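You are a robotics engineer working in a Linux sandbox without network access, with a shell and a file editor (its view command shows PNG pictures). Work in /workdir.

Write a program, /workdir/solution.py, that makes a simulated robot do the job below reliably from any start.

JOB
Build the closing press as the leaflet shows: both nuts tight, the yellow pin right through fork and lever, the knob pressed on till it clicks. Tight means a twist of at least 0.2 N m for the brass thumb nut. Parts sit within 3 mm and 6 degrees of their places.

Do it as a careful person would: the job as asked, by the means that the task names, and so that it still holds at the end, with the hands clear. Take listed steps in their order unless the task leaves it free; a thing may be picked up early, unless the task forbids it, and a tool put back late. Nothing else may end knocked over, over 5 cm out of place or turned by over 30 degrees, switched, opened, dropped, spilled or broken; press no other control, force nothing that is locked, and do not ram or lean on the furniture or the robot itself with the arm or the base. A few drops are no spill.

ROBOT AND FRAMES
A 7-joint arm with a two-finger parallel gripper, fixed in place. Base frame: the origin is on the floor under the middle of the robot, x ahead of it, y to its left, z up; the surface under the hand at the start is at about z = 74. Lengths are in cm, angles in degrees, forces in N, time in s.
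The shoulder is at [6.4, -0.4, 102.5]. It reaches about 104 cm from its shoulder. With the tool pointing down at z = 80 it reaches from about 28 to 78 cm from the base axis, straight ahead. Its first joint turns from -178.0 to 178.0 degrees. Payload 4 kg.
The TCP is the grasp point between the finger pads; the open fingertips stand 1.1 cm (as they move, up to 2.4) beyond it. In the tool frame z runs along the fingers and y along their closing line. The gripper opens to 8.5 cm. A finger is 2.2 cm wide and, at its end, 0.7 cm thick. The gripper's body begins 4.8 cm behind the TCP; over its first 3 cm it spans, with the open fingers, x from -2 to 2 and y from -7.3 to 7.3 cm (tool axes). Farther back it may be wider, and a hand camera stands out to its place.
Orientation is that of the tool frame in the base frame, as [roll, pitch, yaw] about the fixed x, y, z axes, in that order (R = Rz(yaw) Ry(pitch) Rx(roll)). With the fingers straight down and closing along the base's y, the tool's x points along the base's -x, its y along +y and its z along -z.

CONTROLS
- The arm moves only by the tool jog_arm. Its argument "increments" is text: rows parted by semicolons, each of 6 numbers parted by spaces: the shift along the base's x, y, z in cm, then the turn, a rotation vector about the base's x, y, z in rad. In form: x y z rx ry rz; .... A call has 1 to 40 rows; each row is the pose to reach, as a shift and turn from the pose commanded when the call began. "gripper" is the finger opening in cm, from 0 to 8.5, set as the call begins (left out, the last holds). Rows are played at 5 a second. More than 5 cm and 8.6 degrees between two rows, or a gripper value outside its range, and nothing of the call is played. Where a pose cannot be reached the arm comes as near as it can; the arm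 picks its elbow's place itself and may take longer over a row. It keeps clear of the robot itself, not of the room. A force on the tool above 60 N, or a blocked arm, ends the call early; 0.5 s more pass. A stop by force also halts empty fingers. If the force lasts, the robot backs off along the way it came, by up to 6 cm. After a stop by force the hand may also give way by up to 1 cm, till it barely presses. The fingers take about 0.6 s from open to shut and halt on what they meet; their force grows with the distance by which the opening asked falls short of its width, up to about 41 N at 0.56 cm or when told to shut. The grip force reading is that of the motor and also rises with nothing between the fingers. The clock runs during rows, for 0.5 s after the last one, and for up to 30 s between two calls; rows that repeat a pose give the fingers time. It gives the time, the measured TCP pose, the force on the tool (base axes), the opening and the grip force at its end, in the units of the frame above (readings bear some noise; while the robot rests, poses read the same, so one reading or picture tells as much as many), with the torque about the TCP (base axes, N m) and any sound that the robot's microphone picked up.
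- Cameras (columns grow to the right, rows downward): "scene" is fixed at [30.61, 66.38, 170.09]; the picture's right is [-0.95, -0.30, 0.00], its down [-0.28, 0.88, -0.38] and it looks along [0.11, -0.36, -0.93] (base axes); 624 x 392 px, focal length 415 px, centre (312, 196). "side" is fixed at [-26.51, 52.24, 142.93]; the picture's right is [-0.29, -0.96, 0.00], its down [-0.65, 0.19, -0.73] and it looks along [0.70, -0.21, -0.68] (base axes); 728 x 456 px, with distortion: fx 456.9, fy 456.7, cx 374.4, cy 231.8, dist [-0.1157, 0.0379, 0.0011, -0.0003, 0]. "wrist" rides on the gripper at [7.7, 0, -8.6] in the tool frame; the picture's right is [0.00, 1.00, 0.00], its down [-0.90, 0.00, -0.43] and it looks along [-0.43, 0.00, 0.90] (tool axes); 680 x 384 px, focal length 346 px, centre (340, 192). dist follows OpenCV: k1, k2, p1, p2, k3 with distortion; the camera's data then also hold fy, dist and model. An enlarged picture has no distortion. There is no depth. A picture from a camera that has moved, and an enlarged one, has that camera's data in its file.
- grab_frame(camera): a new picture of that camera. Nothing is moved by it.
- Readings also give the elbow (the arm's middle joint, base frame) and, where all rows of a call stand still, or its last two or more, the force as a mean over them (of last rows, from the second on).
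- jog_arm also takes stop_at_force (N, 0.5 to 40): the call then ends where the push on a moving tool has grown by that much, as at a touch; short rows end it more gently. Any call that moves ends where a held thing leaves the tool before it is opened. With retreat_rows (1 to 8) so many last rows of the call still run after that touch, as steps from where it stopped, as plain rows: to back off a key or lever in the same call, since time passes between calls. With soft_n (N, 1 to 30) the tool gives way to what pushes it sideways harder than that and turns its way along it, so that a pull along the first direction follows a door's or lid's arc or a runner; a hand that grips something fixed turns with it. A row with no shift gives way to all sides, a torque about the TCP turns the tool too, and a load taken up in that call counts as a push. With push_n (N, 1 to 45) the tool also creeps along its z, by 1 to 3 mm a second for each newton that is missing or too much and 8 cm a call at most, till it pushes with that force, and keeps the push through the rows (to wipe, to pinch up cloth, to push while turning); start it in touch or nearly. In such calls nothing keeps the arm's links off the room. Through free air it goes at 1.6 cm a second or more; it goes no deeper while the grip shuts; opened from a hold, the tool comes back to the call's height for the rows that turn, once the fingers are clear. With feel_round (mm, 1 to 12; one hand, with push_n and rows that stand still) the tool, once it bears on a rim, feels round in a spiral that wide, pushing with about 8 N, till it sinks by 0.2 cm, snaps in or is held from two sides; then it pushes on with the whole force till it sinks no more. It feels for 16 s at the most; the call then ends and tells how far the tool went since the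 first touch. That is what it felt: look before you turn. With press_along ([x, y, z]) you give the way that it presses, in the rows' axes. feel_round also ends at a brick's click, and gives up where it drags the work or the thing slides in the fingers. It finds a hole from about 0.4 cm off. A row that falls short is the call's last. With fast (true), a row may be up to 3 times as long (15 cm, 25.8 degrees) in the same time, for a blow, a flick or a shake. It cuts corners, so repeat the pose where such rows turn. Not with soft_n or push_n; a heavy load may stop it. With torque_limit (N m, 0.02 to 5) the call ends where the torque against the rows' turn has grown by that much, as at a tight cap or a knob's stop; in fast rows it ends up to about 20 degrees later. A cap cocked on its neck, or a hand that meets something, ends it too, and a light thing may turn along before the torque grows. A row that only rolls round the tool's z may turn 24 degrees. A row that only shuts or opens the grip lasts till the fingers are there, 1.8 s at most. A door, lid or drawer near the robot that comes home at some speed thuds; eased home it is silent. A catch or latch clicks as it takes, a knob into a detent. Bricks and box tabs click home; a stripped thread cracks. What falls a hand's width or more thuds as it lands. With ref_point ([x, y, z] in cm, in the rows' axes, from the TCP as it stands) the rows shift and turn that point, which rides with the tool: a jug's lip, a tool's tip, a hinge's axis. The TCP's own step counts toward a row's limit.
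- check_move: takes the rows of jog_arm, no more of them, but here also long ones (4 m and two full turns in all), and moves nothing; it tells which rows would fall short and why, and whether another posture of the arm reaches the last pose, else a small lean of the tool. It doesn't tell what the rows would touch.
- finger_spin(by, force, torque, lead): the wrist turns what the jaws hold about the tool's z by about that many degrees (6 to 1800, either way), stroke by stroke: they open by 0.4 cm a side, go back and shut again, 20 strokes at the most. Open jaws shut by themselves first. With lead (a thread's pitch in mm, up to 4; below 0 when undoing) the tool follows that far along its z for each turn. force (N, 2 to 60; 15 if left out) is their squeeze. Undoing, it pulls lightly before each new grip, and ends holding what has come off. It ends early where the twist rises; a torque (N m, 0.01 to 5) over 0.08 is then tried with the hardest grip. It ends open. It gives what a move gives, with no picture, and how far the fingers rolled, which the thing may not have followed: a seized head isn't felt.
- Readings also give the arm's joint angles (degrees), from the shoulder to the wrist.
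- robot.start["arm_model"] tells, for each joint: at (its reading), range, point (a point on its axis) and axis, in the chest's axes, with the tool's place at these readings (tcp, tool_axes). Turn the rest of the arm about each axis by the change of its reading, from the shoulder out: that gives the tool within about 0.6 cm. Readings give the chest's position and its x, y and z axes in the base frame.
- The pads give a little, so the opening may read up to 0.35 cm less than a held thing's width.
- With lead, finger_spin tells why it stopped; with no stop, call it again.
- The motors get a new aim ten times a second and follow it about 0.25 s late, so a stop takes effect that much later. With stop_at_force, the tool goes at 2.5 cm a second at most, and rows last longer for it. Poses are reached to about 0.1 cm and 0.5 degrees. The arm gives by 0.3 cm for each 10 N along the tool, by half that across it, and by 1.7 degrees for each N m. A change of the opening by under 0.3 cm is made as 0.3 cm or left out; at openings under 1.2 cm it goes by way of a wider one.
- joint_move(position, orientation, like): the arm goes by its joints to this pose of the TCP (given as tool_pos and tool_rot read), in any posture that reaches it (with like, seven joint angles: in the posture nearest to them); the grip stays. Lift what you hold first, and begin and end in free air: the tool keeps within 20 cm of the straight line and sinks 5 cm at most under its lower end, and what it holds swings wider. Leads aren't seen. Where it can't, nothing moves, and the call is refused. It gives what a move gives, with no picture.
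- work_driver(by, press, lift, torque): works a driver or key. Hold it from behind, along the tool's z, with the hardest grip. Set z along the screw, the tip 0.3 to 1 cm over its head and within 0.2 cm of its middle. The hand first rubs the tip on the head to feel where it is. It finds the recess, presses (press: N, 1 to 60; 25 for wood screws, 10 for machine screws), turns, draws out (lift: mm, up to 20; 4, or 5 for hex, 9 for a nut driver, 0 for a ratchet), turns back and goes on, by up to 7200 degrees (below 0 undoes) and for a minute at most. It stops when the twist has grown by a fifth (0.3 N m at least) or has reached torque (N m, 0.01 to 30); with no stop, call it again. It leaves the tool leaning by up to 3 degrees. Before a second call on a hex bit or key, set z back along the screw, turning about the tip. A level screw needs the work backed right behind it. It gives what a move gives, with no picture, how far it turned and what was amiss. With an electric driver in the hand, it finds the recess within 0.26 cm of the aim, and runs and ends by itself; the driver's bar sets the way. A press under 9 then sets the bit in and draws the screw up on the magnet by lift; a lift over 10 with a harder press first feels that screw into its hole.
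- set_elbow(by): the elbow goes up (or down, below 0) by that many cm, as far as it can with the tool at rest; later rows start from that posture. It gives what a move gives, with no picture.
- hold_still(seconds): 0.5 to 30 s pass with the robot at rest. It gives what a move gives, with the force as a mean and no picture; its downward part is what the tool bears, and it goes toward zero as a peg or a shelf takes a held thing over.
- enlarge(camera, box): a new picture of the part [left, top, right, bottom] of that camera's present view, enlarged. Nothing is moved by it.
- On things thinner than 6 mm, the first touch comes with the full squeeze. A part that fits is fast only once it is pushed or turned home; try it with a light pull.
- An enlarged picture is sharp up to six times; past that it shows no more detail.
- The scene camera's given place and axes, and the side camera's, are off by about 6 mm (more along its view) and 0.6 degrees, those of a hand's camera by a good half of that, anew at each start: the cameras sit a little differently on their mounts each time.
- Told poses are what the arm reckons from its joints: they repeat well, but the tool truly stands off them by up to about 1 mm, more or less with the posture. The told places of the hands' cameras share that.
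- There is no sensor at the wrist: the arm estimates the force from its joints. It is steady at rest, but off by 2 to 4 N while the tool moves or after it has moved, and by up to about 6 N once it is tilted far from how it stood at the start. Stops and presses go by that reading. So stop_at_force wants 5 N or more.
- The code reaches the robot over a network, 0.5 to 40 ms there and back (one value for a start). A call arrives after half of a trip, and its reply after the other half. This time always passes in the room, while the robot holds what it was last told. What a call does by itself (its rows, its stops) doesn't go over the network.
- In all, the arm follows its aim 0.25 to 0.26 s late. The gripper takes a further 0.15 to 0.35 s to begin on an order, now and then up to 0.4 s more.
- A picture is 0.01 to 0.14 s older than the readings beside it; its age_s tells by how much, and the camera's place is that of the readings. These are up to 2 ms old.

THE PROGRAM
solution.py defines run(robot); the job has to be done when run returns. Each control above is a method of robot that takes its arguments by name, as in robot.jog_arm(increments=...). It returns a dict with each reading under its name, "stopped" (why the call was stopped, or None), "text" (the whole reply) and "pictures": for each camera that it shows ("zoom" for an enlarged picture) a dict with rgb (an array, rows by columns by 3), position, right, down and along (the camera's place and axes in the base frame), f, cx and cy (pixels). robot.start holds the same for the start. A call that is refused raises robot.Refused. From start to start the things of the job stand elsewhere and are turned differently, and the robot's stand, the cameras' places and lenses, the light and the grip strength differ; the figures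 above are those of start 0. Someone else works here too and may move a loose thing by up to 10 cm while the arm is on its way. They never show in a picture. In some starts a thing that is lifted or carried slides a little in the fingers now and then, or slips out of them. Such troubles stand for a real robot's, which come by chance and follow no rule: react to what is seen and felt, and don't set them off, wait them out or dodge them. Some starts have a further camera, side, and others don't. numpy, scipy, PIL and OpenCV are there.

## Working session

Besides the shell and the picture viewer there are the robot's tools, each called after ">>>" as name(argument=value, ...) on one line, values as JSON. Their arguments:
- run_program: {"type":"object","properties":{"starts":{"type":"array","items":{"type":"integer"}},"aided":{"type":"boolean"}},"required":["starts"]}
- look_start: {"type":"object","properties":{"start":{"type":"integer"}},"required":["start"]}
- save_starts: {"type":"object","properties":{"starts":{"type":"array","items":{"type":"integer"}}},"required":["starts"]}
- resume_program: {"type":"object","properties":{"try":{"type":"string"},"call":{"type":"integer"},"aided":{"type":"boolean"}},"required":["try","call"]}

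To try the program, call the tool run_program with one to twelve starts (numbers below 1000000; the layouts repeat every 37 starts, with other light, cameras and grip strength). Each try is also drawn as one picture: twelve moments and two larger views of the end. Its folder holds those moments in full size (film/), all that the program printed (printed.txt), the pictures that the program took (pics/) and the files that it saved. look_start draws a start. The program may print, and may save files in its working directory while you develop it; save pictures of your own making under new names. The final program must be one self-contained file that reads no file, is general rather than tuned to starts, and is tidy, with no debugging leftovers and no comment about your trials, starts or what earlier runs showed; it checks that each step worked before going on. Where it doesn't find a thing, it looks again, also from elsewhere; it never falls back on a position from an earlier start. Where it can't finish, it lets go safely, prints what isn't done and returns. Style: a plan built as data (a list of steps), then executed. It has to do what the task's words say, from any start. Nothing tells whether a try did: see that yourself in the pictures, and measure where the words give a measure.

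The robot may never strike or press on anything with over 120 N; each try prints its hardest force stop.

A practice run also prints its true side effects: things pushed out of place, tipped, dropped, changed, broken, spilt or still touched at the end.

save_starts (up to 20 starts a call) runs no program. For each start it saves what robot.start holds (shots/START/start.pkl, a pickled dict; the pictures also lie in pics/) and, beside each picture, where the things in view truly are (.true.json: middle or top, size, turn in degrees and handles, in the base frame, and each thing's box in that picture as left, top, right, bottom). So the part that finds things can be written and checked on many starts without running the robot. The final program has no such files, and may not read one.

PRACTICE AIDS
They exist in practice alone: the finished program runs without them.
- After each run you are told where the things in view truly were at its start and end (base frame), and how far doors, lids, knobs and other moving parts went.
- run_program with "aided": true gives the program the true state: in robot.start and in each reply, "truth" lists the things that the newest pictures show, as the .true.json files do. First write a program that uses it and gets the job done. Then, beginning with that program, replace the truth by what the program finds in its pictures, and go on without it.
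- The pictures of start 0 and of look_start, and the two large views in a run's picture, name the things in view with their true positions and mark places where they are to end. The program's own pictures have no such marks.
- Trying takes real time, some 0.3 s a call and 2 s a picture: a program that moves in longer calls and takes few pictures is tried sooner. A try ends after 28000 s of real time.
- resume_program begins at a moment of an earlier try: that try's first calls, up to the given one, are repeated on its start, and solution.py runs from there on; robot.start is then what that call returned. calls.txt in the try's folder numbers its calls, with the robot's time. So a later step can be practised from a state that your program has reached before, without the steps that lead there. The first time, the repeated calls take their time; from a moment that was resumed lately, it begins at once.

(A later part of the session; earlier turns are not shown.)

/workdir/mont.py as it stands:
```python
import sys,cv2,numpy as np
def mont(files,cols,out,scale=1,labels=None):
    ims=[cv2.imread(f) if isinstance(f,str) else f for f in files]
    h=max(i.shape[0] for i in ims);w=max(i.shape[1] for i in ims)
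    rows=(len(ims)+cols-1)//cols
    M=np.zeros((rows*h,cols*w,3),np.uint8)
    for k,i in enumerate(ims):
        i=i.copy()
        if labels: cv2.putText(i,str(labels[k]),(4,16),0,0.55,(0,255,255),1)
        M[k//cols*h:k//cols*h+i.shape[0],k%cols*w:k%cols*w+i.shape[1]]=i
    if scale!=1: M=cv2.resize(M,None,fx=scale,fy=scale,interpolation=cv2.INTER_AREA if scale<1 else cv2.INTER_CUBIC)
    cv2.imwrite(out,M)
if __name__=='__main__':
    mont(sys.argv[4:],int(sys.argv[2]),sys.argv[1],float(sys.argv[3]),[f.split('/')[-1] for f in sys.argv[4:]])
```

```bash
cd /workdir; python3 -c "
import pickle,json
for i in (5,10,12):
    d=pickle.load(open(f'shots/{i}/start.pkl','rb'))
    T={}
    for c in d['pictures']:
        for t in json.load(open(f'shots/{i}/pics/000_{c}.true.json'))['things']:
            T[(t['name'],tuple(t['centre']))]=t
    print(i)
    for t in T.values(): print('  ',t)
"
cat > solution.py <<'E'
import numpy as np
from scipy.spatial.transform import Rotation as Rot
def run(robot):
    print(robot.start.get('truth'))
    # wrist camera toward the leaflet
    R=Rot.from_euler('xyz',[180,0,180],degrees=True)
    R=Rot.from_rotvec([0,-np.radians(20),0])*R
    r=robot.joint_move(position=[52,13,108],orientation=list(R.as_euler('xyz',degrees=True)))
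    print(r['text'])
    r=robot.grab_frame(camera='wrist')
    print(r['text'])
    r=robot.enlarge(camera='wrist',box=[170,0,510,192])
    print(r['text'])
    print({k:v for k,v in r['pictures']['zoom'].items() if k!='rgb'}, r['pictures']['zoom']['rgb'].shape)
    r=robot.enlarge(camera='scene',box=[120,0,360,150])
    print({k:v for k,v in r['pictures']['zoom'].items() if k!='rgb'}, r['pictures']['zoom']['rgb'].shape)
E
```

```text
5
   {'name': 'brass die', 'centre': [75.3, -20.0, 75.1], 'size': [4.4, 3.0, 2.2], 'yaw': -61.0, 'tilt': 0, 'foot_top_z': [74.0, 76.2], 'box': [233, 297, 257, 322]}
   {'name': 'ram bar', 'centre': [62.6, -14.8, 74.7], 'size': [14.0, 3.0, 1.4], 'yaw': -143.0, 'tilt': 0, 'foot_top_z': [74.0, 75.4], 'box': [277, 297, 334, 343]}
   {'name': 'black punch', 'centre': [51.7, -24.4, 75.9], 'size': [2.0, 2.0, 3.8], 'yaw': -145.0, 'tilt': 0, 'foot_top_z': [74.0, 77.8], 'box': [344, 270, 353, 286]}
   {'name': 'blue bridge', 'centre': [35.3, -33.3, 76.5], 'size': [14.0, 7.7, 5.0], 'yaw': 97.0, 'tilt': 0, 'foot_top_z': [74.0, 79.0], 'box': [385, 229, 427, 273]}
   {'name': 'push rod', 'centre': [65.6, -41.8, 75.9], 'size': [1.2, 1.2, 3.9], 'yaw': -14.0, 'tilt': 0, 'foot_top_z': [74.0, 77.9], 'box': [279, 233, 285, 248]}
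   {'name': 'steel lever', 'centre': [50.7, -16.0, 75.4], 'size': [1.4, 12.5, 2.7], 'yaw': 107.0, 'tilt': 0, 'foot_top_z': [74.0, 76.7], 'box': [334, 293, 387, 319]}
   {'name': 'yellow pivot pin', 'centre': [46.8, -59.9, 74.6], 'size': [3.8, 1.4, 1.4], 'yaw': -174.0, 'tilt': 13, 'foot_top_z': [73.5, 75.6], 'box': [339, 193, 352, 200]}
   {'name': 'return spring', 'centre': [65.8, -3.0, 76.2], 'size': [1.8, 1.8, 4.5], 'yaw': -103.0, 'tilt': 0, 'foot_top_z': [74.0, 78.5], 'box': [290, 348, 302, 370]}
   {'name': 'red spacer', 'centre': [51.5, -45.0, 75.0], 'size': [2.6, 2.5, 2.1], 'yaw': -176.0, 'tilt': 0, 'foot_top_z': [74.0, 76.1], 'box': [332, 223, 342, 235]}
   {'name': 'return spring', 'centre': [67.3, -33.1, 76.2], 'size': [1.8, 1.8, 4.5], 'yaw': -146.0, 'tilt': 0, 'foot_top_z': [74.0, 78.5], 'box': [272, 253, 282, 271]}
   {'name': 'red spacer', 'centre': [70.7, -38.3, 75.0], 'size': [2.6, 2.5, 2.1], 'yaw': -102.0, 'tilt': 0, 'foot_top_z': [74.0, 76.1], 'box': [257, 248, 269, 261]}
   {'name': 'black ball knob', 'centre': [54.4, -28.7, 75.3], 'size': [2.8, 2.7, 2.5], 'yaw': -24.0, 'tilt': 0, 'foot_top_z': [74.0, 76.5], 'box': [329, 264, 341, 277]}
   {'name': 'brass thumb nut', 'centre': [69.0, -27.0, 74.7], 'size': [2.7, 2.6, 1.5], 'yaw': 156.0, 'tilt': 0, 'foot_top_z': [74.0, 75.5], 'box': [266, 279, 279, 290]}
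   {'name': 'brass thumb nut', 'centre': [59.4, -42.8, 74.7], 'size': [2.7, 2.6, 1.5], 'yaw': -102.0, 'tilt': 0, 'foot_top_z': [74.0, 75.5], 'box': [301, 233, 313, 243]}
10
   {'name': 'brass die', 'centre': [26.0, 46.3, 75.1], 'size': [4.4, 3.0, 2.2], 'yaw': -111.0, 'tilt': 0, 'foot_top_z': [74.0, 76.2], 'box': [374, 224, 403, 249]}
   {'name': 'ram bar', 'centre': [11.5, 46.6, 74.7], 'size': [14.0, 3.0, 1.4], 'yaw': -9.0, 'tilt': 0, 'foot_top_z': [74.0, 75.4], 'box': [306, 186, 360, 229]}
   {'name': 'black punch', 'centre': [31.0, 52.5, 75.9], 'size': [2.0, 2.0, 3.8], 'yaw': 112.0, 'tilt': 0, 'foot_top_z': [74.0, 77.8], 'box': [424, 217, 435, 236]}
   {'name': 'blue bridge', 'centre': [40.3, 17.8, 76.5], 'size': [14.0, 7.7, 5.0], 'yaw': -143.0, 'tilt': 0, 'foot_top_z': [74.0, 79.0], 'box': [302, 355, 395, 405]}
   {'name': 'push rod', 'centre': [37.9, 25.7, 75.9], 'size': [1.2, 1.2, 3.9], 'yaw': -154.0, 'tilt': 0, 'foot_top_z': [74.0, 77.9], 'box': [366, 323, 373, 343]}
   {'name': 'steel lever', 'centre': [28.7, 32.8, 75.4], 'size': [1.4, 12.5, 2.7], 'yaw': 37.0, 'tilt': 0, 'foot_top_z': [74.0, 76.7], 'box': [348, 257, 359, 314]}
   {'name': 'yellow pivot pin', 'centre': [53.9, 38.5, 74.6], 'size': [3.8, 1.4, 1.4], 'yaw': -14.0, 'tilt': 7, 'foot_top_z': [73.7, 75.5], 'box': [487, 330, 508, 348]}
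   {'name': 'return spring', 'centre': [29.8, 63.5, 76.2], 'size': [1.8, 1.8, 4.5], 'yaw': 85.0, 'tilt': 0, 'foot_top_z': [74.0, 78.5], 'box': [449, 184, 460, 206]}
   {'name': 'red spacer', 'centre': [26.1, 58.2, 75.0], 'size': [2.6, 2.5, 2.1], 'yaw': -131.0, 'tilt': 0, 'foot_top_z': [74.0, 76.1], 'box': [418, 197, 432, 213]}
   {'name': 'return spring', 'centre': [34.1, 33.6, 76.2], 'size': [1.8, 1.8, 4.5], 'yaw': -65.0, 'tilt': 0, 'foot_top_z': [74.0, 78.5], 'box': [375, 279, 386, 304]}
   {'name': 'red spacer', 'centre': [40.8, 73.7, 75.0], 'size': [2.6, 2.5, 2.1], 'yaw': 156.0, 'tilt': 0, 'foot_top_z': [74.0, 76.1], 'box': [518, 189, 531, 203]}
   {'name': 'black ball knob', 'centre': [23.2, 31.2, 75.3], 'size': [2.8, 2.7, 2.5], 'yaw': -100.0, 'tilt': 0, 'foot_top_z': [74.0, 76.5], 'box': [316, 267, 332, 283]}
   {'name': 'brass thumb nut', 'centre': [36.0, 53.7, 74.7], 'size': [2.7, 2.6, 1.5], 'yaw': 48.0, 'tilt': 0, 'foot_top_z': [74.0, 75.5], 'box': [447, 232, 462, 245]}
   {'name': 'brass thumb nut', 'centre': [50.1, 48.1, 74.7], 'size': [2.7, 2.6, 1.5], 'yaw': -125.0, 'tilt': 0, 'foot_top_z': [74.0, 75.5], 'box': [496, 283, 513, 298]}
   {'name': 'grey outlet spout', 'centre': [17.4, 66.7, 78.3], 'size': [8.7, 2.2, 4.9], 'yaw': -45.0, 'tilt': 0, 'foot_top_z': [75.8, 80.7], 'box': [407, 141, 421, 180]}
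   {'name': 'red catch cup', 'centre': [9.5, 59.0, 76.4], 'size': [4.8, 4.8, 4.8], 'yaw': -45.0, 'tilt': 0, 'foot_top_z': [74.0, 78.8], 'box': [352, 153, 374, 183]}
12
   {'name': 'brass die', 'centre': [39.4, 30.2, 75.1], 'size': [4.4, 3.0, 2.2], 'yaw': -13.0, 'tilt': 0, 'foot_top_z': [74.0, 76.2], 'box': [355, 261, 373, 278]}
   {'name': 'ram bar', 'centre': [28.4, 45.0, 74.7], 'size': [14.0, 3.0, 1.4], 'yaw': -49.0, 'tilt': 0, 'foot_top_z': [74.0, 75.4], 'box': [330, 207, 356, 243]}
   {'name': 'black punch', 'centre': [23.2, 31.3, 75.9], 'size': [2.0, 2.0, 3.8], 'yaw': -137.0, 'tilt': 0, 'foot_top_z': [74.0, 77.8], 'box': [310, 248, 317, 258]}
   {'name': 'blue bridge', 'centre': [49.0, 18.5, 76.5], 'size': [14.0, 7.7, 5.0], 'yaw': 106.0, 'tilt': 0, 'foot_top_z': [74.0, 79.0], 'box': [372, 287, 400, 333]}
   {'name': 'push rod', 'centre': [56.2, 47.8, 75.9], 'size': [1.2, 1.2, 3.9], 'yaw': 119.0, 'tilt': 0, 'foot_top_z': [74.0, 77.9], 'box': [427, 228, 432, 238]}
   {'name': 'steel lever', 'centre': [18.0, 43.5, 75.4], 'size': [1.4, 12.5, 2.7], 'yaw': -161.0, 'tilt': 0, 'foot_top_z': [74.0, 76.7], 'box': [308, 204, 313, 238]}
   {'name': 'yellow pivot pin', 'centre': [60.1, 41.2, 74.6], 'size': [3.8, 1.4, 1.4], 'yaw': 86.0, 'tilt': 13, 'foot_top_z': [73.5, 75.6], 'box': [434, 249, 441, 261]}
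   {'name': 'return spring', 'centre': [28.6, 54.4, 76.2], 'size': [1.8, 1.8, 4.5], 'yaw': 29.0, 'tilt': 0, 'foot_top_z': [74.0, 78.5], 'box': [348, 194, 354, 206]}
   {'name': 'red spacer', 'centre': [33.5, 20.3, 75.0], 'size': [2.6, 2.5, 2.1], 'yaw': 114.0, 'tilt': 0, 'foot_top_z': [74.0, 76.1], 'box': [330, 286, 340, 298]}
   {'name': 'return spring', 'centre': [34.8, 49.0, 76.2], 'size': [1.8, 1.8, 4.5], 'yaw': -157.0, 'tilt': 0, 'foot_top_z': [74.0, 78.5], 'box': [362, 210, 368, 223]}
   {'name': 'red spacer', 'centre': [34.1, 62.6, 75.0], 'size': [2.6, 2.5, 2.1], 'yaw': -157.0, 'tilt': 0, 'foot_top_z': [74.0, 76.1], 'box': [370, 182, 378, 192]}
   {'name': 'black ball knob', 'centre': [27.2, 35.5, 75.3], 'size': [2.8, 2.7, 2.5], 'yaw': 51.0, 'tilt': 0, 'foot_top_z': [74.0, 76.5], 'box': [326, 242, 335, 251]}
   {'name': 'brass thumb nut', 'centre': [21.9, 53.9, 74.7], 'size': [2.7, 2.6, 1.5], 'yaw': -10.0, 'tilt': 0, 'foot_top_z': [74.0, 75.5], 'box': [328, 196, 336, 204]}
   {'name': 'brass thumb nut', 'centre': [40.8, 55.9, 74.7], 'size': [2.7, 2.6, 1.5], 'yaw': -79.0, 'tilt': 0, 'foot_top_z': [74.0, 75.5], 'box': [384, 203, 392, 211]}
   {'name': 'red catch cup', 'centre': [13.1, 55.5, 76.4], 'size': [4.8, 4.8, 4.8], 'yaw': -45.0, 'tilt': 0, 'foot_top_z': [74.0, 78.8], 'box': [300, 178, 315, 198]}
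   {'name': 'grey outlet spout', 'centre': [21.0, 63.2, 78.3], 'size': [8.7, 2.2, 4.9], 'yaw': -45.0, 'tilt': 0, 'foot_top_z': [75.8, 80.7], 'box': [329, 162, 344, 186]}
```

>>> run_program(starts=[3], aided=true)

```text
start 3: the program ran to its end; ended at 2 s after 4 calls; force stops 0; side effects: none; picture: runs/003_start3/film.png
truly, at the start (base frame, cm): brass die middle [60.9, 21.5, 75.1], turned -21.0 degrees; ram bar middle [38.5, 28.1, 74.7], turned -98.0 degrees; black punch middle [52.2, -9.1, 75.9], turned 127.0 degrees; blue bridge middle [37.5, 0.6, 76.5], turned -54.0 degrees; push rod middle [55.8, 26.3, 75.9], turned -74.0 degrees; steel lever middle [28.8, 45.6, 75.4], turned 168.0 degrees; yellow pivot pin middle [62.0, 5.3, 74.6], turned 11.0 degrees; return spring middle [40.8, 16.4, 76.2], turned -21.0 degrees; red spacer middle [62.1, 11.0, 75.0], turned -92.0 degrees; return spring middle [35.8, 14.9, 76.2], turned -173.0 degrees; red spacer middle [55.6, 5.7, 75.0], turned -102.0 degrees; black ball knob middle [27.9, 20.4, 75.3], turned -63.0 degrees; brass thumb nut middle [45.9, 36.1, 74.7], turned 126.0 degrees; brass thumb nut middle [53.7, 35.7, 74.7], turned -59.0 degrees; pin rack middle [54.0, -2.5, 75.1], turned -90.0 degrees; leaflet middle [77.1, 21.0, 87.3], turned -94.0 degrees
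truly, at the end (base frame, cm): brass die middle [60.9, 21.5, 75.1], turned -21.0 degrees; ram bar middle [38.5, 28.1, 74.7], turned -98.0 degrees; black punch middle [52.2, -9.1, 75.9], turned 127.0 degrees; blue bridge middle [37.5, 0.6, 76.5], turned -54.0 degrees; push rod middle [55.8, 26.3, 75.9], turned -74.0 degrees; steel lever middle [28.8, 45.6, 75.4], turned 168.0 degrees; yellow pivot pin middle [62.0, 5.3, 74.6], turned 11.0 degrees; return spring middle [40.8, 16.4, 76.2], turned -21.0 degrees; red spacer middle [62.1, 11.0, 75.0], turned -92.0 degrees; return spring middle [35.8, 14.9, 76.2], turned -173.0 degrees; red spacer middle [55.6, 5.7, 75.0], turned -102.0 degrees; black ball knob middle [27.9, 20.4, 75.3], turned -63.0 degrees; brass thumb nut middle [45.9, 36.1, 74.7], turned 126.0 degrees; brass thumb nut middle [53.7, 35.7, 74.7], turned -59.0 degrees; leaflet middle [77.1, 21.0, 87.3], turned -94.0 degrees; pin rack middle [54.0, -2.5, 75.1], turned -90.0 degrees
re': [55.8, 26.3, 75.9], 'size': [1.2, 1.2, 3.9], 'yaw': -74.0, 'tilt': 0, 'foot_top_z': [74.0, 77.9]}, {'name': 'steel lever', 'centre': [28.8, 45.6, 75.4], 'size': [1.4, 12.5, 2.7], 'yaw': 168.0, 'tilt': 0, 'foot_top_z': [74.0, 76.7]}, {'name': 'yellow pivot pin', 'centre': [62.0, 5.3, 74.6], 'size': [3.8, 1.4, 1.4], 'yaw': 11.0, 'tilt': 13, 'foot_top_z': [73.5, 75.6]}, {'name': 'return spring', 'centre': [40.8, 16.4, 76.2], 'size': [1.8, 1.8, 4.5], 'yaw': -21.0, 'tilt': 0, 'foot_top_z': [74.0, 78.5]}, {'name': 'red spacer', 'centre': [62.1, 11.0, 75.0], 'size': [2.6, 2.5, 2.1], 'yaw': -92.0, 'tilt': 0, 'foot_top_z': [74.0, 76.1]}, {'name': 'return spring', 'centre': [35.8, 14.9, 76.2], 'size': [1.8, 1.8, 4.5], 'yaw': -173.0, 'tilt': 0, 'foot_top_z': [74.0, 78.5]}, {'name': 'red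 spacer', 'centre': [55.6, 5.7, 75.0], 'size': [2.6, 2.5, 2.1], 'yaw': -102.0, 'tilt': 0, 'foot_top_z': [74.0, 76.1]}, {'name': 'black ball knob', 'centre': [27.9, 20.4, 75.3], 'size': [2.8, 2.7, 2.5], 'yaw': -63.0, 'tilt': 0, 'foot_top_z': [74.0, 76.5]}, {'name': 'brass thumb nut', 'centre': [45.9, 36.1, 74.7], 'size': [2.7, 2.6, 1.5], 'yaw': 126.0, 'tilt': 0, 'foot_top_z': [74.0, 75.5]}, {'name': 'brass thumb nut', 'centre': [53.7, 35.7, 74.7], 'size': [2.7, 2.6, 1.5], 'yaw': -59.0, 'tilt': 0, 'foot_top_z': [74.0, 75.5]}, {'name': 'pin rack', 'centre': [54.0, -2.5, 75.1], 'size': [4.0, 12.4, 2.3], 'yaw': -90.0, 'tilt': 0, 'foot_top_z': [74.0, 76.3]}, {'name': 'leaflet', 'centre': [77.1, 21.0, 87.3], 'size': [42.0, 19.3, 26.5], 'yaw': -94.0, 'tilt': 0, 'foot_top_z': [74.0, 100.5]}]
time_s: 1.6
tool_pos: [51.98, 13.03, 107.99]
tool_rot: [180.0, 20.1, -179.9]
wrist_force: [-0.1, -0.2, 0.7]
moment: [-0.04, 0.07, 0.14]
width: 8.52
grasp_force: 0.1
joint angles: [140.9, -33.4, 86.9, 94.8, 50.4, 76.7, 121.6]
elbow: [24.3, -13.38, 137.99]
chest position: [0.01, -0.01, 102.49]
chest axes: [[1.0, 0.0, 0.0], [0.0, 1.0, 0.0], [0.0, 0.0, 1.0]]
taken
2.00 times; it has an f, cx and cy of its own
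{'position': array([ 41.79,  13.01, 113.39]), 'right': array([-1.5e-03,  1.0e+00,  6.0e-04]), 'down': array([6.999e-01, 6.000e-04, 7.142e-01]), 'along': array([ 0.7142,  0.0016, -0.6999]), 'f': 692.1, 'cx': 340.0, 'cy': 384.0, 'age_s': 0.115} (384, 680, 3)
{'position': array([ 15.77,  31.4 , 173.47]), 'right': array([-0.3675, -0.93  ,  0.    ]), 'down': array([-0.8781,  0.3469, -0.3294]), 'along': array([ 0.3064, -0.121 , -0.9442]), 'f': 1222.9, 'cx': 499.2, 'cy': 509.6, 'age_s': 0.109} (392, 624, 3)
```

```bash
cd /workdir; ls -R runs; cat runs/003_start3/calls.txt; head -c 600 runs/003_start3/printed.txt
```

```text
runs:
003_start3

runs/003_start3:
calls.txt
film
film.png
pics
printed.txt
solution.py

runs/003_start3/film:
00_0s.png
01_0s.png
02_0s.png
03_0s.png
04_0s.png
05_0s.png
06_2s.png
07_2s.png
08_2s.png
09_2s.png
10_2s.png
11_2s.png

runs/003_start3/pics:
000_scene.json
000_scene.png
000_side.json
000_side.png
000_wrist.json
000_wrist.png
002_wrist.json
002_wrist.png
003_zoom.json
003_zoom.png
004_zoom.json
004_zoom.png
1 1.6 s joint_move
2 1.7 s grab_frame
3 1.7 s enlarge
4 1.7 s enlarge
[{'name': 'brass die', 'centre': [60.9, 21.5, 75.1], 'size': [4.4, 3.0, 2.2], 'yaw': -21.0, 'tilt': 0, 'foot_top_z': [74.0, 76.2]}, {'name': 'ram bar', 'centre': [38.5, 28.1, 74.7], 'size': [14.0, 3.0, 1.4], 'yaw': -98.0, 'tilt': 0, 'foot_top_z': [74.0, 75.4]}, {'name': 'black punch', 'centre': [52.2, -9.1, 75.9], 'size': [2.0, 2.0, 3.8], 'yaw': 127.0, 'tilt': 0, 'foot_top_z': [74.0, 77.8]}, {'name': 'blue bridge', 'centre': [37.5, 0.6, 76.5], 'size': [14.0, 7.7, 5.0], 'yaw': -54.0, 'tilt': 0, 'foot_top_z': [74.0, 79.0]}, {'name': 'push rod', 'centre': [55.8, 26.3, 75.9], 'size': [1.2, 1.2, 3.
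```

View /workdir/runs/003_start3/film.png

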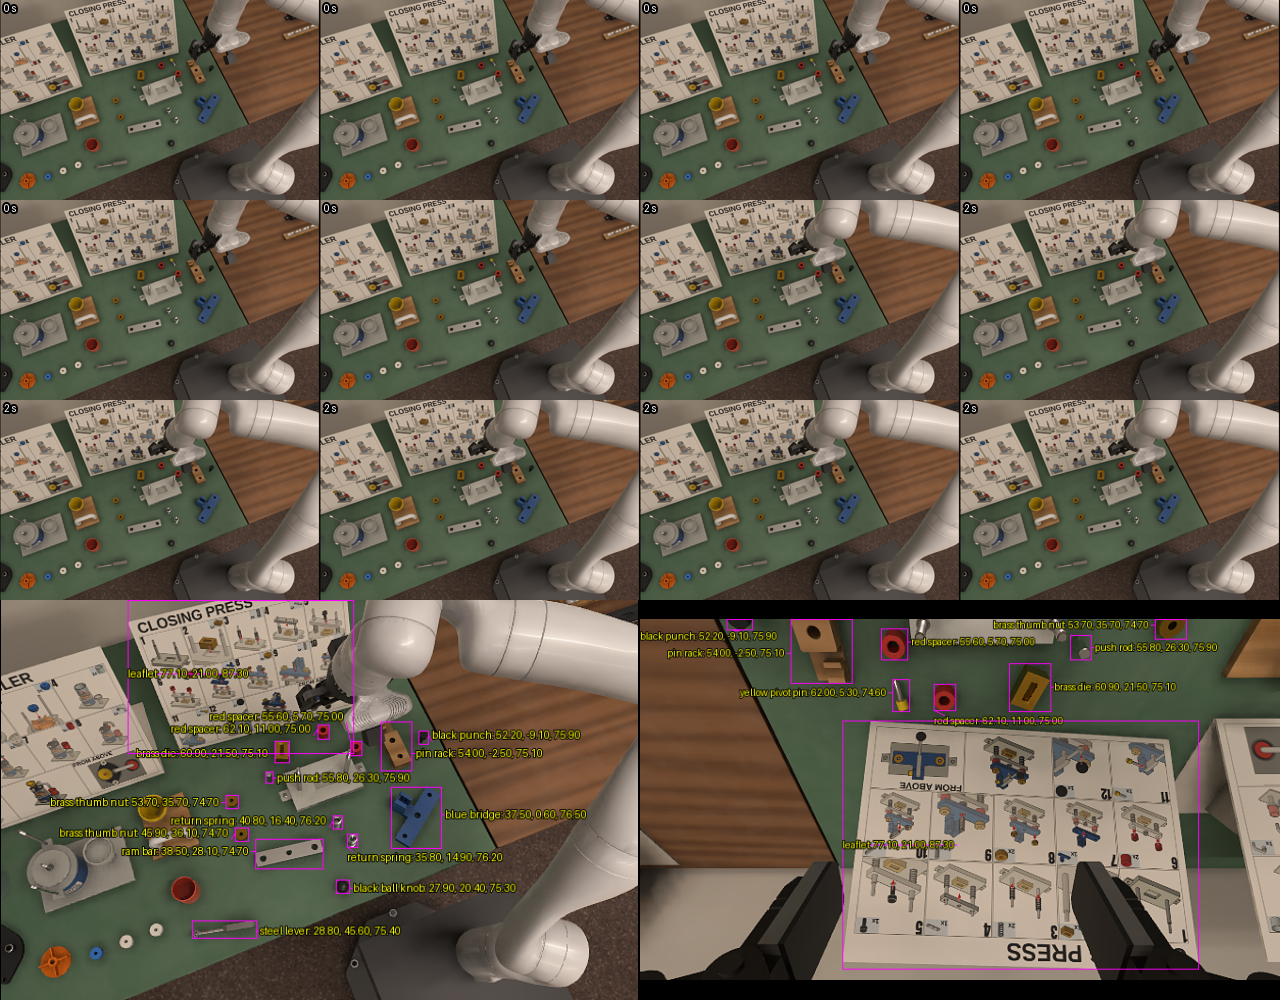

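```bash
cd /workdir; cat > solution.py <<'E'
import numpy as np
from scipy.spatial.transform import Rotation as Rot
def run(robot):
    R=Rot.from_euler('xyz',[180,0,180],degrees=True)
    R=Rot.from_rotvec([0,-np.radians(36),0])*R
    r=robot.joint_move(position=[53,22,108],orientation=list(R.as_euler('xyz',degrees=True)))
    print(r['text'])
    r=robot.grab_frame(camera='wrist')
    for j in range(4):
        for i in range(3):
            r=robot.enlarge(camera='wrist',box=[165+i*115,5+j*62,165+i*115+124,5+j*62+70])
E
```

```text
(no output)
```

>>> run_program(starts=[3])

```text
start 3: the program ran to its end; ended at 4 s after 14 calls; force stops 0; side effects: none; picture: runs/004_start3/film.png
truly, at the start (base frame, cm): brass die middle [60.9, 21.5, 75.1], turned -21.0 degrees; ram bar middle [38.5, 28.1, 74.7], turned -98.0 degrees; black punch middle [52.2, -9.1, 75.9], turned 127.0 degrees; blue bridge middle [37.5, 0.6, 76.5], turned -54.0 degrees; push rod middle [55.8, 26.3, 75.9], turned -74.0 degrees; steel lever middle [28.8, 45.6, 75.4], turned 168.0 degrees; yellow pivot pin middle [62.0, 5.3, 74.6], turned 11.0 degrees; return spring middle [40.8, 16.4, 76.2], turned -21.0 degrees; red spacer middle [62.1, 11.0, 75.0], turned -92.0 degrees; return spring middle [35.8, 14.9, 76.2], turned -173.0 degrees; red spacer middle [55.6, 5.7, 75.0], turned -102.0 degrees; black ball knob middle [27.9, 20.4, 75.3], turned -63.0 degrees; brass thumb nut middle [45.9, 36.1, 74.7], turned 126.0 degrees; brass thumb nut middle [53.7, 35.7, 74.7], turned -59.0 degrees; pin rack middle [54.0, -2.5, 75.1], turned -90.0 degrees; leaflet middle [77.1, 21.0, 87.3], turned -94.0 degrees
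truly, at the end (base frame, cm): brass die middle [60.9, 21.5, 75.1], turned -21.0 degrees; ram bar middle [38.5, 28.1, 74.7], turned -98.0 degrees; black punch middle [52.2, -9.1, 75.9], turned 127.0 degrees; blue bridge middle [37.5, 0.6, 76.5], turned -54.0 degrees; push rod middle [55.8, 26.3, 75.9], turned -74.0 degrees; steel lever middle [28.8, 45.6, 75.4], turned 168.0 degrees; yellow pivot pin middle [62.0, 5.3, 74.6], turned 11.0 degrees; return spring middle [40.8, 16.4, 76.2], turned -21.0 degrees; red spacer middle [62.1, 11.0, 75.0], turned -92.0 degrees; return spring middle [35.8, 14.9, 76.2], turned -173.0 degrees; red spacer middle [55.6, 5.7, 75.0], turned -102.0 degrees; black ball knob middle [27.9, 20.4, 75.3], turned -63.0 degrees; brass thumb nut middle [45.9, 36.1, 74.7], turned 126.0 degrees; brass thumb nut middle [53.7, 35.7, 74.7], turned -59.0 degrees; leaflet middle [77.1, 21.0, 87.3], turned -94.0 degrees; grey outlet spout middle [49.5, 49.8, 78.3], turned -90.0 degrees
time_s: 3.5
tool_pos: [53.07, 22.0, 107.99]
tool_rot: [179.8, 35.9, 179.7]
wrist_force: [0.8, -1.0, 1.3]
moment: [0.02, 0.21, 0.08]
width: 8.52
grasp_force: 0.1
joint angles: [71.8, 10.5, 41.5, 102.0, 17.9, 40.5, 136.6]
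elbow: [9.2, 7.42, 143.79]
chest position: [0.01, -0.01, 102.49]
chest axes: [[1.0, 0.0, 0.0], [0.0, 1.0, 0.0], [0.0, 0.0, 1.0]]
```

```bash
cd /workdir; python3 -c "
import cv2,json,numpy as np,glob
fs=sorted(glob.glob('runs/004_start3/pics/*zoom.png'))
S=5.4
M=np.zeros((int(270*S),int(370*S),3),np.uint8)
for f in fs:
    j=json.load(open(f[:-3]+'json'));im=cv2.imread(f)
    s=S*346.1/j['f']
    A=np.array([[s,0,-j['cx']*s+(340-160)*S],[0,s,-j['cy']*s+192*S]])
    w=cv2.warpAffine(im,A,M.shape[1::-1]); m=cv2.warpAffine(np.ones(im.shape[:2],np.uint8),A,M.shape[1::-1],flags=0)
    m=cv2.erode(m,np.ones((3,3),np.uint8))
    M[m>0]=w[m>0]
cv2.imwrite('v/leaf.png',M[::-1,::-1])
"
```

```text
(no output)
```

View /workdir/v/leaf.png

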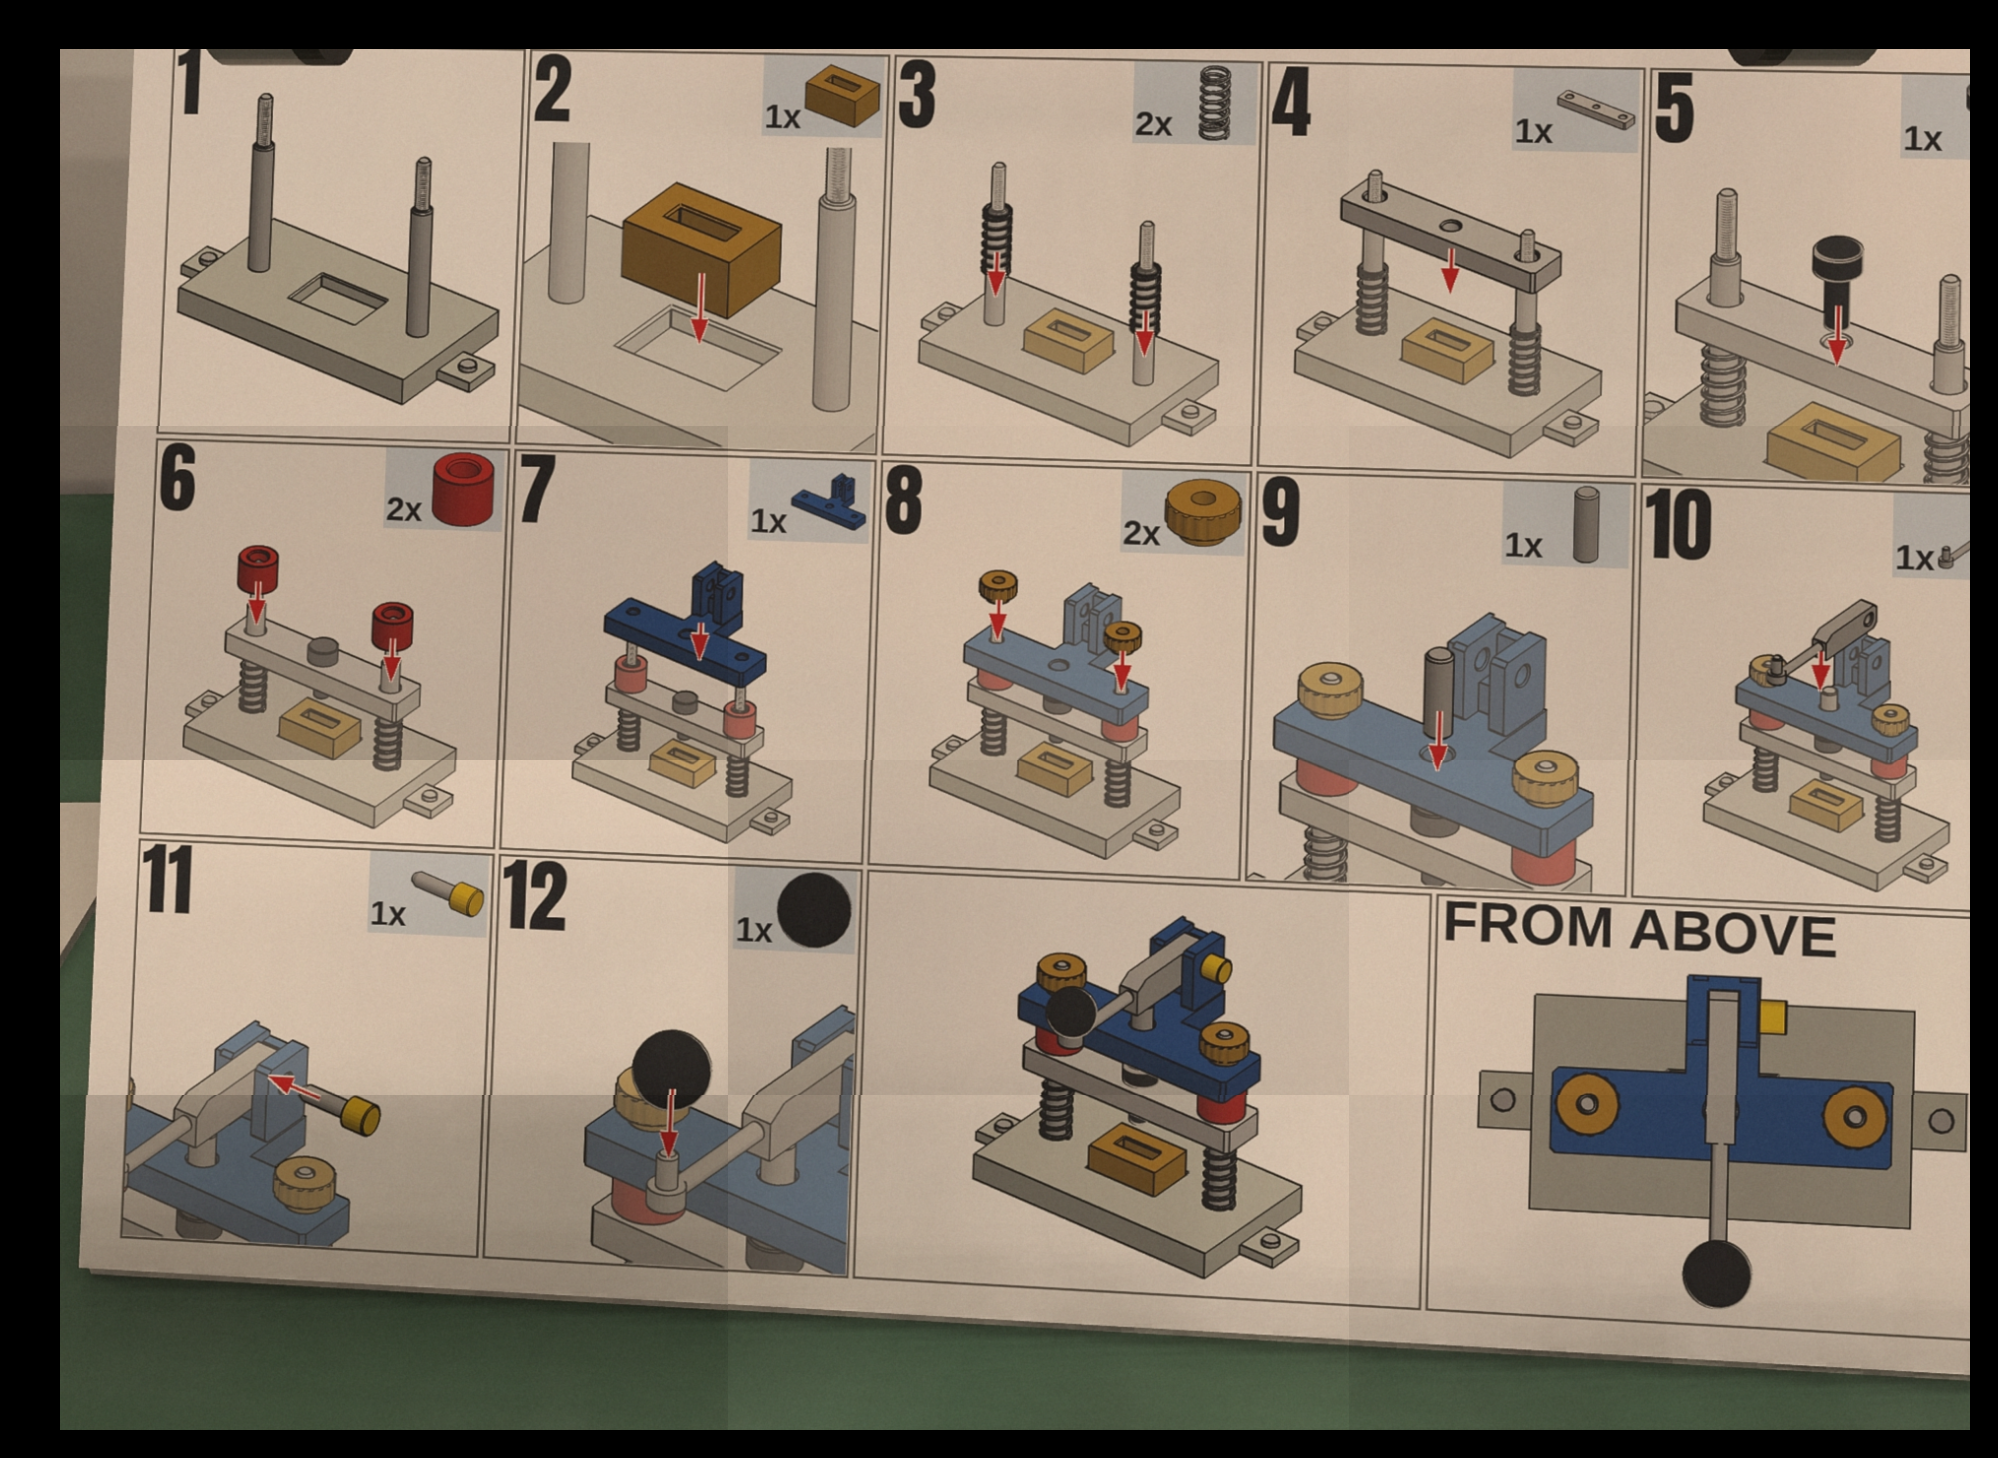

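```bash
cd /workdir
cat > devlib.py <<'E'
import numpy as np, time
from scipy.spatial.transform import Rotation as Rot
CAM_T=np.array([7.7,0,-8.6])
def down(yaw):
    return Rot.from_euler('xyz',[180,0,180+yaw],degrees=True)
class Arm:
    def __init__(s,robot):
        s.r=robot; s.upd(robot.start)
    def upd(s,r):
        s.last=r; s.p=np.array(r['tool_pos'],float); s.R=Rot.from_euler('xyz',r['tool_rot'],degrees=True); return r
    def go(s,p,R=None,step=4.5,astep=8,**kw):
        R=s.R if R is None else R
        d=np.array(p,float)-s.p; w=(R*s.R.inv()).as_rotvec()
        n=max(1,int(np.ceil(max(np.linalg.norm(d)/step,np.degrees(np.linalg.norm(w))/astep))))
        rows=[np.r_[d,w]*(k+1)/n for k in range(n)]
        return s.upd(s.r.jog_arm(increments='; '.join(' '.join('%.4f'%v for v in x) for x in rows),**kw))
    def jm(s,p,R,**kw):
        return s.upd(s.r.joint_move(position=[float(v) for v in p],orientation=[float(v) for v in R.as_euler('xyz',degrees=True)],**kw))
    def view(s,target,yaw,tilt,dist,**kw):
        R=down(yaw)*Rot.from_euler('y',tilt,degrees=True)
        c=np.array(target)-dist*R.apply([-0.4327,0,0.9015])
        return s.jm(c-R.apply(CAM_T),R,**kw)
    def zoom(s,z,c=(340,192)):
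        w,h=340/z,192/z
        return s.r.enlarge(camera='wrist',box=[c[0]-w,c[1]-h,c[0]+w,c[1]+h])
E
cat devlib.py > solution.py; cat >> solution.py <<'E'
def run(robot):
    a=Arm(robot)
    T={}
    for t in robot.start['truth']: T.setdefault(t['name'],t)
    t0=time.time()
    r=a.go([45,10,102],down(0)); print(r.keys(), r['text'], r['pictures'].keys(),time.time()-t0)
    for name,z,yaw in [('brass die',4,0),('black punch',4,0),('blue bridge',1.7,0),('push rod',4,0),('steel lever',1.7,78),('yellow pivot pin',4,-60),('return spring',3,-60),('red spacer',4,0),('black ball knob',4,-60),('brass thumb nut',4,0),('ram bar',1.7,0),('pin rack',2,-60)]:
        c=T[name]['centre']
        for tilt,d in ((25.6,27),(-25,30)):
            try:
                a.view(c,yaw,tilt,d); a.zoom(z*1.3); print(name,tilt,a.last['joint angles'],time.time()-t0)
            except robot.Refused as e: print(name,tilt,e)
E
```

```text
(no output)
```

>>> run_program(starts=[3], aided=true)

```text
start 3: the program ran to its end; ended at 97 s after 45 calls; force stops 1, the hardest at 68 N; side effects: none; picture: runs/005_start3/film.png
truly, at the start (base frame, cm): brass die middle [60.9, 21.5, 75.1], turned -21.0 degrees; ram bar middle [38.5, 28.1, 74.7], turned -98.0 degrees; black punch middle [52.2, -9.1, 75.9], turned 127.0 degrees; blue bridge middle [37.5, 0.6, 76.5], turned -54.0 degrees; push rod middle [55.8, 26.3, 75.9], turned -74.0 degrees; steel lever middle [28.8, 45.6, 75.4], turned 168.0 degrees; yellow pivot pin middle [62.0, 5.3, 74.6], turned 11.0 degrees; return spring middle [40.8, 16.4, 76.2], turned -21.0 degrees; red spacer middle [62.1, 11.0, 75.0], turned -92.0 degrees; return spring middle [35.8, 14.9, 76.2], turned -173.0 degrees; red spacer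 middle [55.6, 5.7, 75.0], turned -102.0 degrees; black ball knob middle [27.9, 20.4, 75.3], turned -63.0 degrees; brass thumb nut middle [45.9, 36.1, 74.7], turned 126.0 degrees; brass thumb nut middle [53.7, 35.7, 74.7], turned -59.0 degrees; pin rack middle [54.0, -2.5, 75.1], turned -90.0 degrees; leaflet middle [77.1, 21.0, 87.3], turned -94.0 degrees
truly, at the end (base frame, cm): brass die middle [60.9, 21.5, 75.1], turned -21.0 degrees; ram bar middle [38.5, 28.1, 74.7], turned -98.0 degrees; black punch middle [52.2, -9.1, 75.9], turned 127.0 degrees; blue bridge middle [37.5, 0.6, 76.5], turned -54.0 degrees; push rod middle [55.8, 26.3, 75.9], turned -74.0 degrees; steel lever middle [28.8, 45.6, 75.4], turned 168.0 degrees; yellow pivot pin middle [62.0, 5.3, 74.6], turned 11.0 degrees; return spring middle [40.8, 16.4, 76.2], turned -21.0 degrees; red spacer middle [62.1, 11.0, 75.0], turned -92.0 degrees; return spring middle [35.8, 14.9, 76.2], turned -173.0 degrees; red spacer middle [55.6, 5.7, 75.0], turned -102.0 degrees; black ball knob middle [27.9, 20.4, 75.3], turned -63.0 degrees; brass thumb nut middle [45.9, 36.1, 74.7], turned 126.0 degrees; brass thumb nut middle [53.7, 35.7, 74.7], turned -59.0 degrees; pin rack middle [54.0, -2.5, 75.1], turned -90.0 degrees; leaflet middle [77.1, 21.0, 87.3], turned -94.0 degrees
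dict_keys(['stopped', 'text', 'time_s', 'tool_pos', 'tool_rot', 'wrist_force', 'moment', 'width', 'grasp_force', 'joint angles', 'elbow', "joints allow a turn about the tool's z of", 'chest position', 'chest axes', 'truth', 'pictures']) time_s: 1.1
tool_pos: [44.95, 9.98, 101.96]
tool_rot: [-179.7, 0.0, -180.0]
wrist_force: [1.1, 0.6, 0.8]
moment: [0.04, 0.19, 0.04]
width: 8.52
grasp_force: 0.1
joint angles: [140.9, -40.3, 89.6, 96.3, 40.7, 85.7, 124.7]
elbow: [27.5, -15.88, 134.99]
joints allow a turn about the tool's z of: [330.0, -70.0]
chest position: [0.01, -0.01, 102.49]
chest axes: [[1.0, 0.0, 0.0], [0.0, 1.0, 0.0], [0.0, 0.0, 1.0]] dict_keys([]) 0.291567325592041
brass die 25.6 it found no way there; nothing moved
brass die -25 [56.9, 23.2, 27.2, 118.2, 9.3, 19.9, 138.3] 2.039522647857666
black punch 25.6 [10.7, 44.7, -19.2, 79.9, 14.8, 69.0, 153.6] 3.3745481967926025
black punch -25 [-0.2, 42.3, -28.1, 89.2, 13.8, 57.3, 147.4] 4.604912996292114
blue bridge 25.6 [-8.7, 46.6, -41.8, 88.0, 22.0, 61.1, 140.9] 5.430937767028809
blue bridge -25 it found no way there; nothing moved
push rod 25.6 it found no way there; nothing moved
push rod -25 [36.5, 21.5, -13.7, 116.9, 45.5, 33.6, 94.8] 7.392076253890991
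steel lever 25.6 [76.6, 60.6, 33.1, 40.7, -18.8, 107.7, -156.5] 10.530888557434082
steel lever -25 [40.8, 12.6, -9.5, 132.7, -38.3, 15.9, -116.2] 12.330509185791016
yellow pivot pin 25.6 [-22.6, 61.9, -45.3, 48.3, 15.4, 90.9, 111.4] 15.337018251419067
yellow pivot pin -25 [25.6, 38.7, -11.3, 87.9, 36.9, 62.0, 65.2] 16.5781512260437
return spring 25.6 [-20.6, 31.2, -33.8, 102.1, -8.6, 60.3, 114.5] 18.01136541366577
return spring -25 [48.5, 30.8, -17.1, 100.6, 31.4, 68.7, 38.9] 19.579904317855835
red spacer 25.6 it found no way there; nothing moved
red spacer -25 [-15.3, 25.4, -45.9, 123.0, 65.7, 30.7, 99.8] 21.1991126537323
black ball knob 25.6 [-41.5, 37.2, -76.5, 123.9, 14.4, 46.2, 78.8] 22.44150686264038
black ball knob -25 [51.0, 36.0, -40.8, 102.5, 35.7, 76.8, 12.5] 24.17440938949585
brass thumb nut 25.6 [23.6, 62.3, -31.2, 40.1, 10.0, 101.2, 135.8] 26.10975170135498
brass thumb nut -25 [71.4, 25.0, 4.0, 113.1, 36.6, 37.8, 83.8] 27.390764474868774
ram bar 25.6 [16.5, 45.8, -25.3, 74.1, 2.4, 83.7, 141.4] 28.81924033164978
ram bar -25 [82.1, 15.1, 7.2, 130.3, 41.0, 35.3, 70.8] 30.126296043395996
pin rack 25.6 [-20.8, 46.2, -8.0, 68.3, -12.4, 84.2, 137.6] 31.834662437438965
pin rack -25 [42.3, 26.5, 18.1, 110.4, 24.4, 45.1, 76.4] 33.22481417655945
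```

```bash
cd /workdir; cat runs/005_start3/calls.txt | tr '\n' ';'; python3 mont.py v/a.png 3 1 $(ls runs/005_start3/pics/*zoom.png | head -12); python3 mont.py v/b.png 3 1 $(ls runs/005_start3/pics/*zoom.png | tail -n +13)
```

```text
1 1.1 s jog_arm;2 5.6 s joint_move;3 5.6 s enlarge;4 8.9 s joint_move;5 8.9 s enlarge;6 10.9 s joint_move;7 10.9 s enlarge;8 12.5 s joint_move;9 12.5 s enlarge;10 15.7 s joint_move;11 15.7 s enlarge;12 29.0 s joint_move;13 29.0 s enlarge;14 34.4 s joint_move;15 34.4 s enlarge;16 46.6 s joint_move;17 46.7 s enlarge;18 49.7 s joint_move;19 49.7 s enlarge;20 52.9 s joint_move;21 53.0 s enlarge;22 57.5 s joint_move;23 57.5 s enlarge;24 61.2 s joint_move;25 61.3 s enlarge;26 64.5 s joint_move;27 64.6 s enlarge;28 69.4 s joint_move;29 69.4 s enlarge;30 76.3 s joint_move;31 76.3 s enlarge;32 80.2 s joint_move;33 80.2 s enlarge;34 83.8 s joint_move;35 83.8 s enlarge;36 88.1 s joint_move;37 88.1 s enlarge;38 93.4 s joint_move;39 93.4 s enlarge;40 97.1 s joint_move;41 97.2 s enlarge;
```

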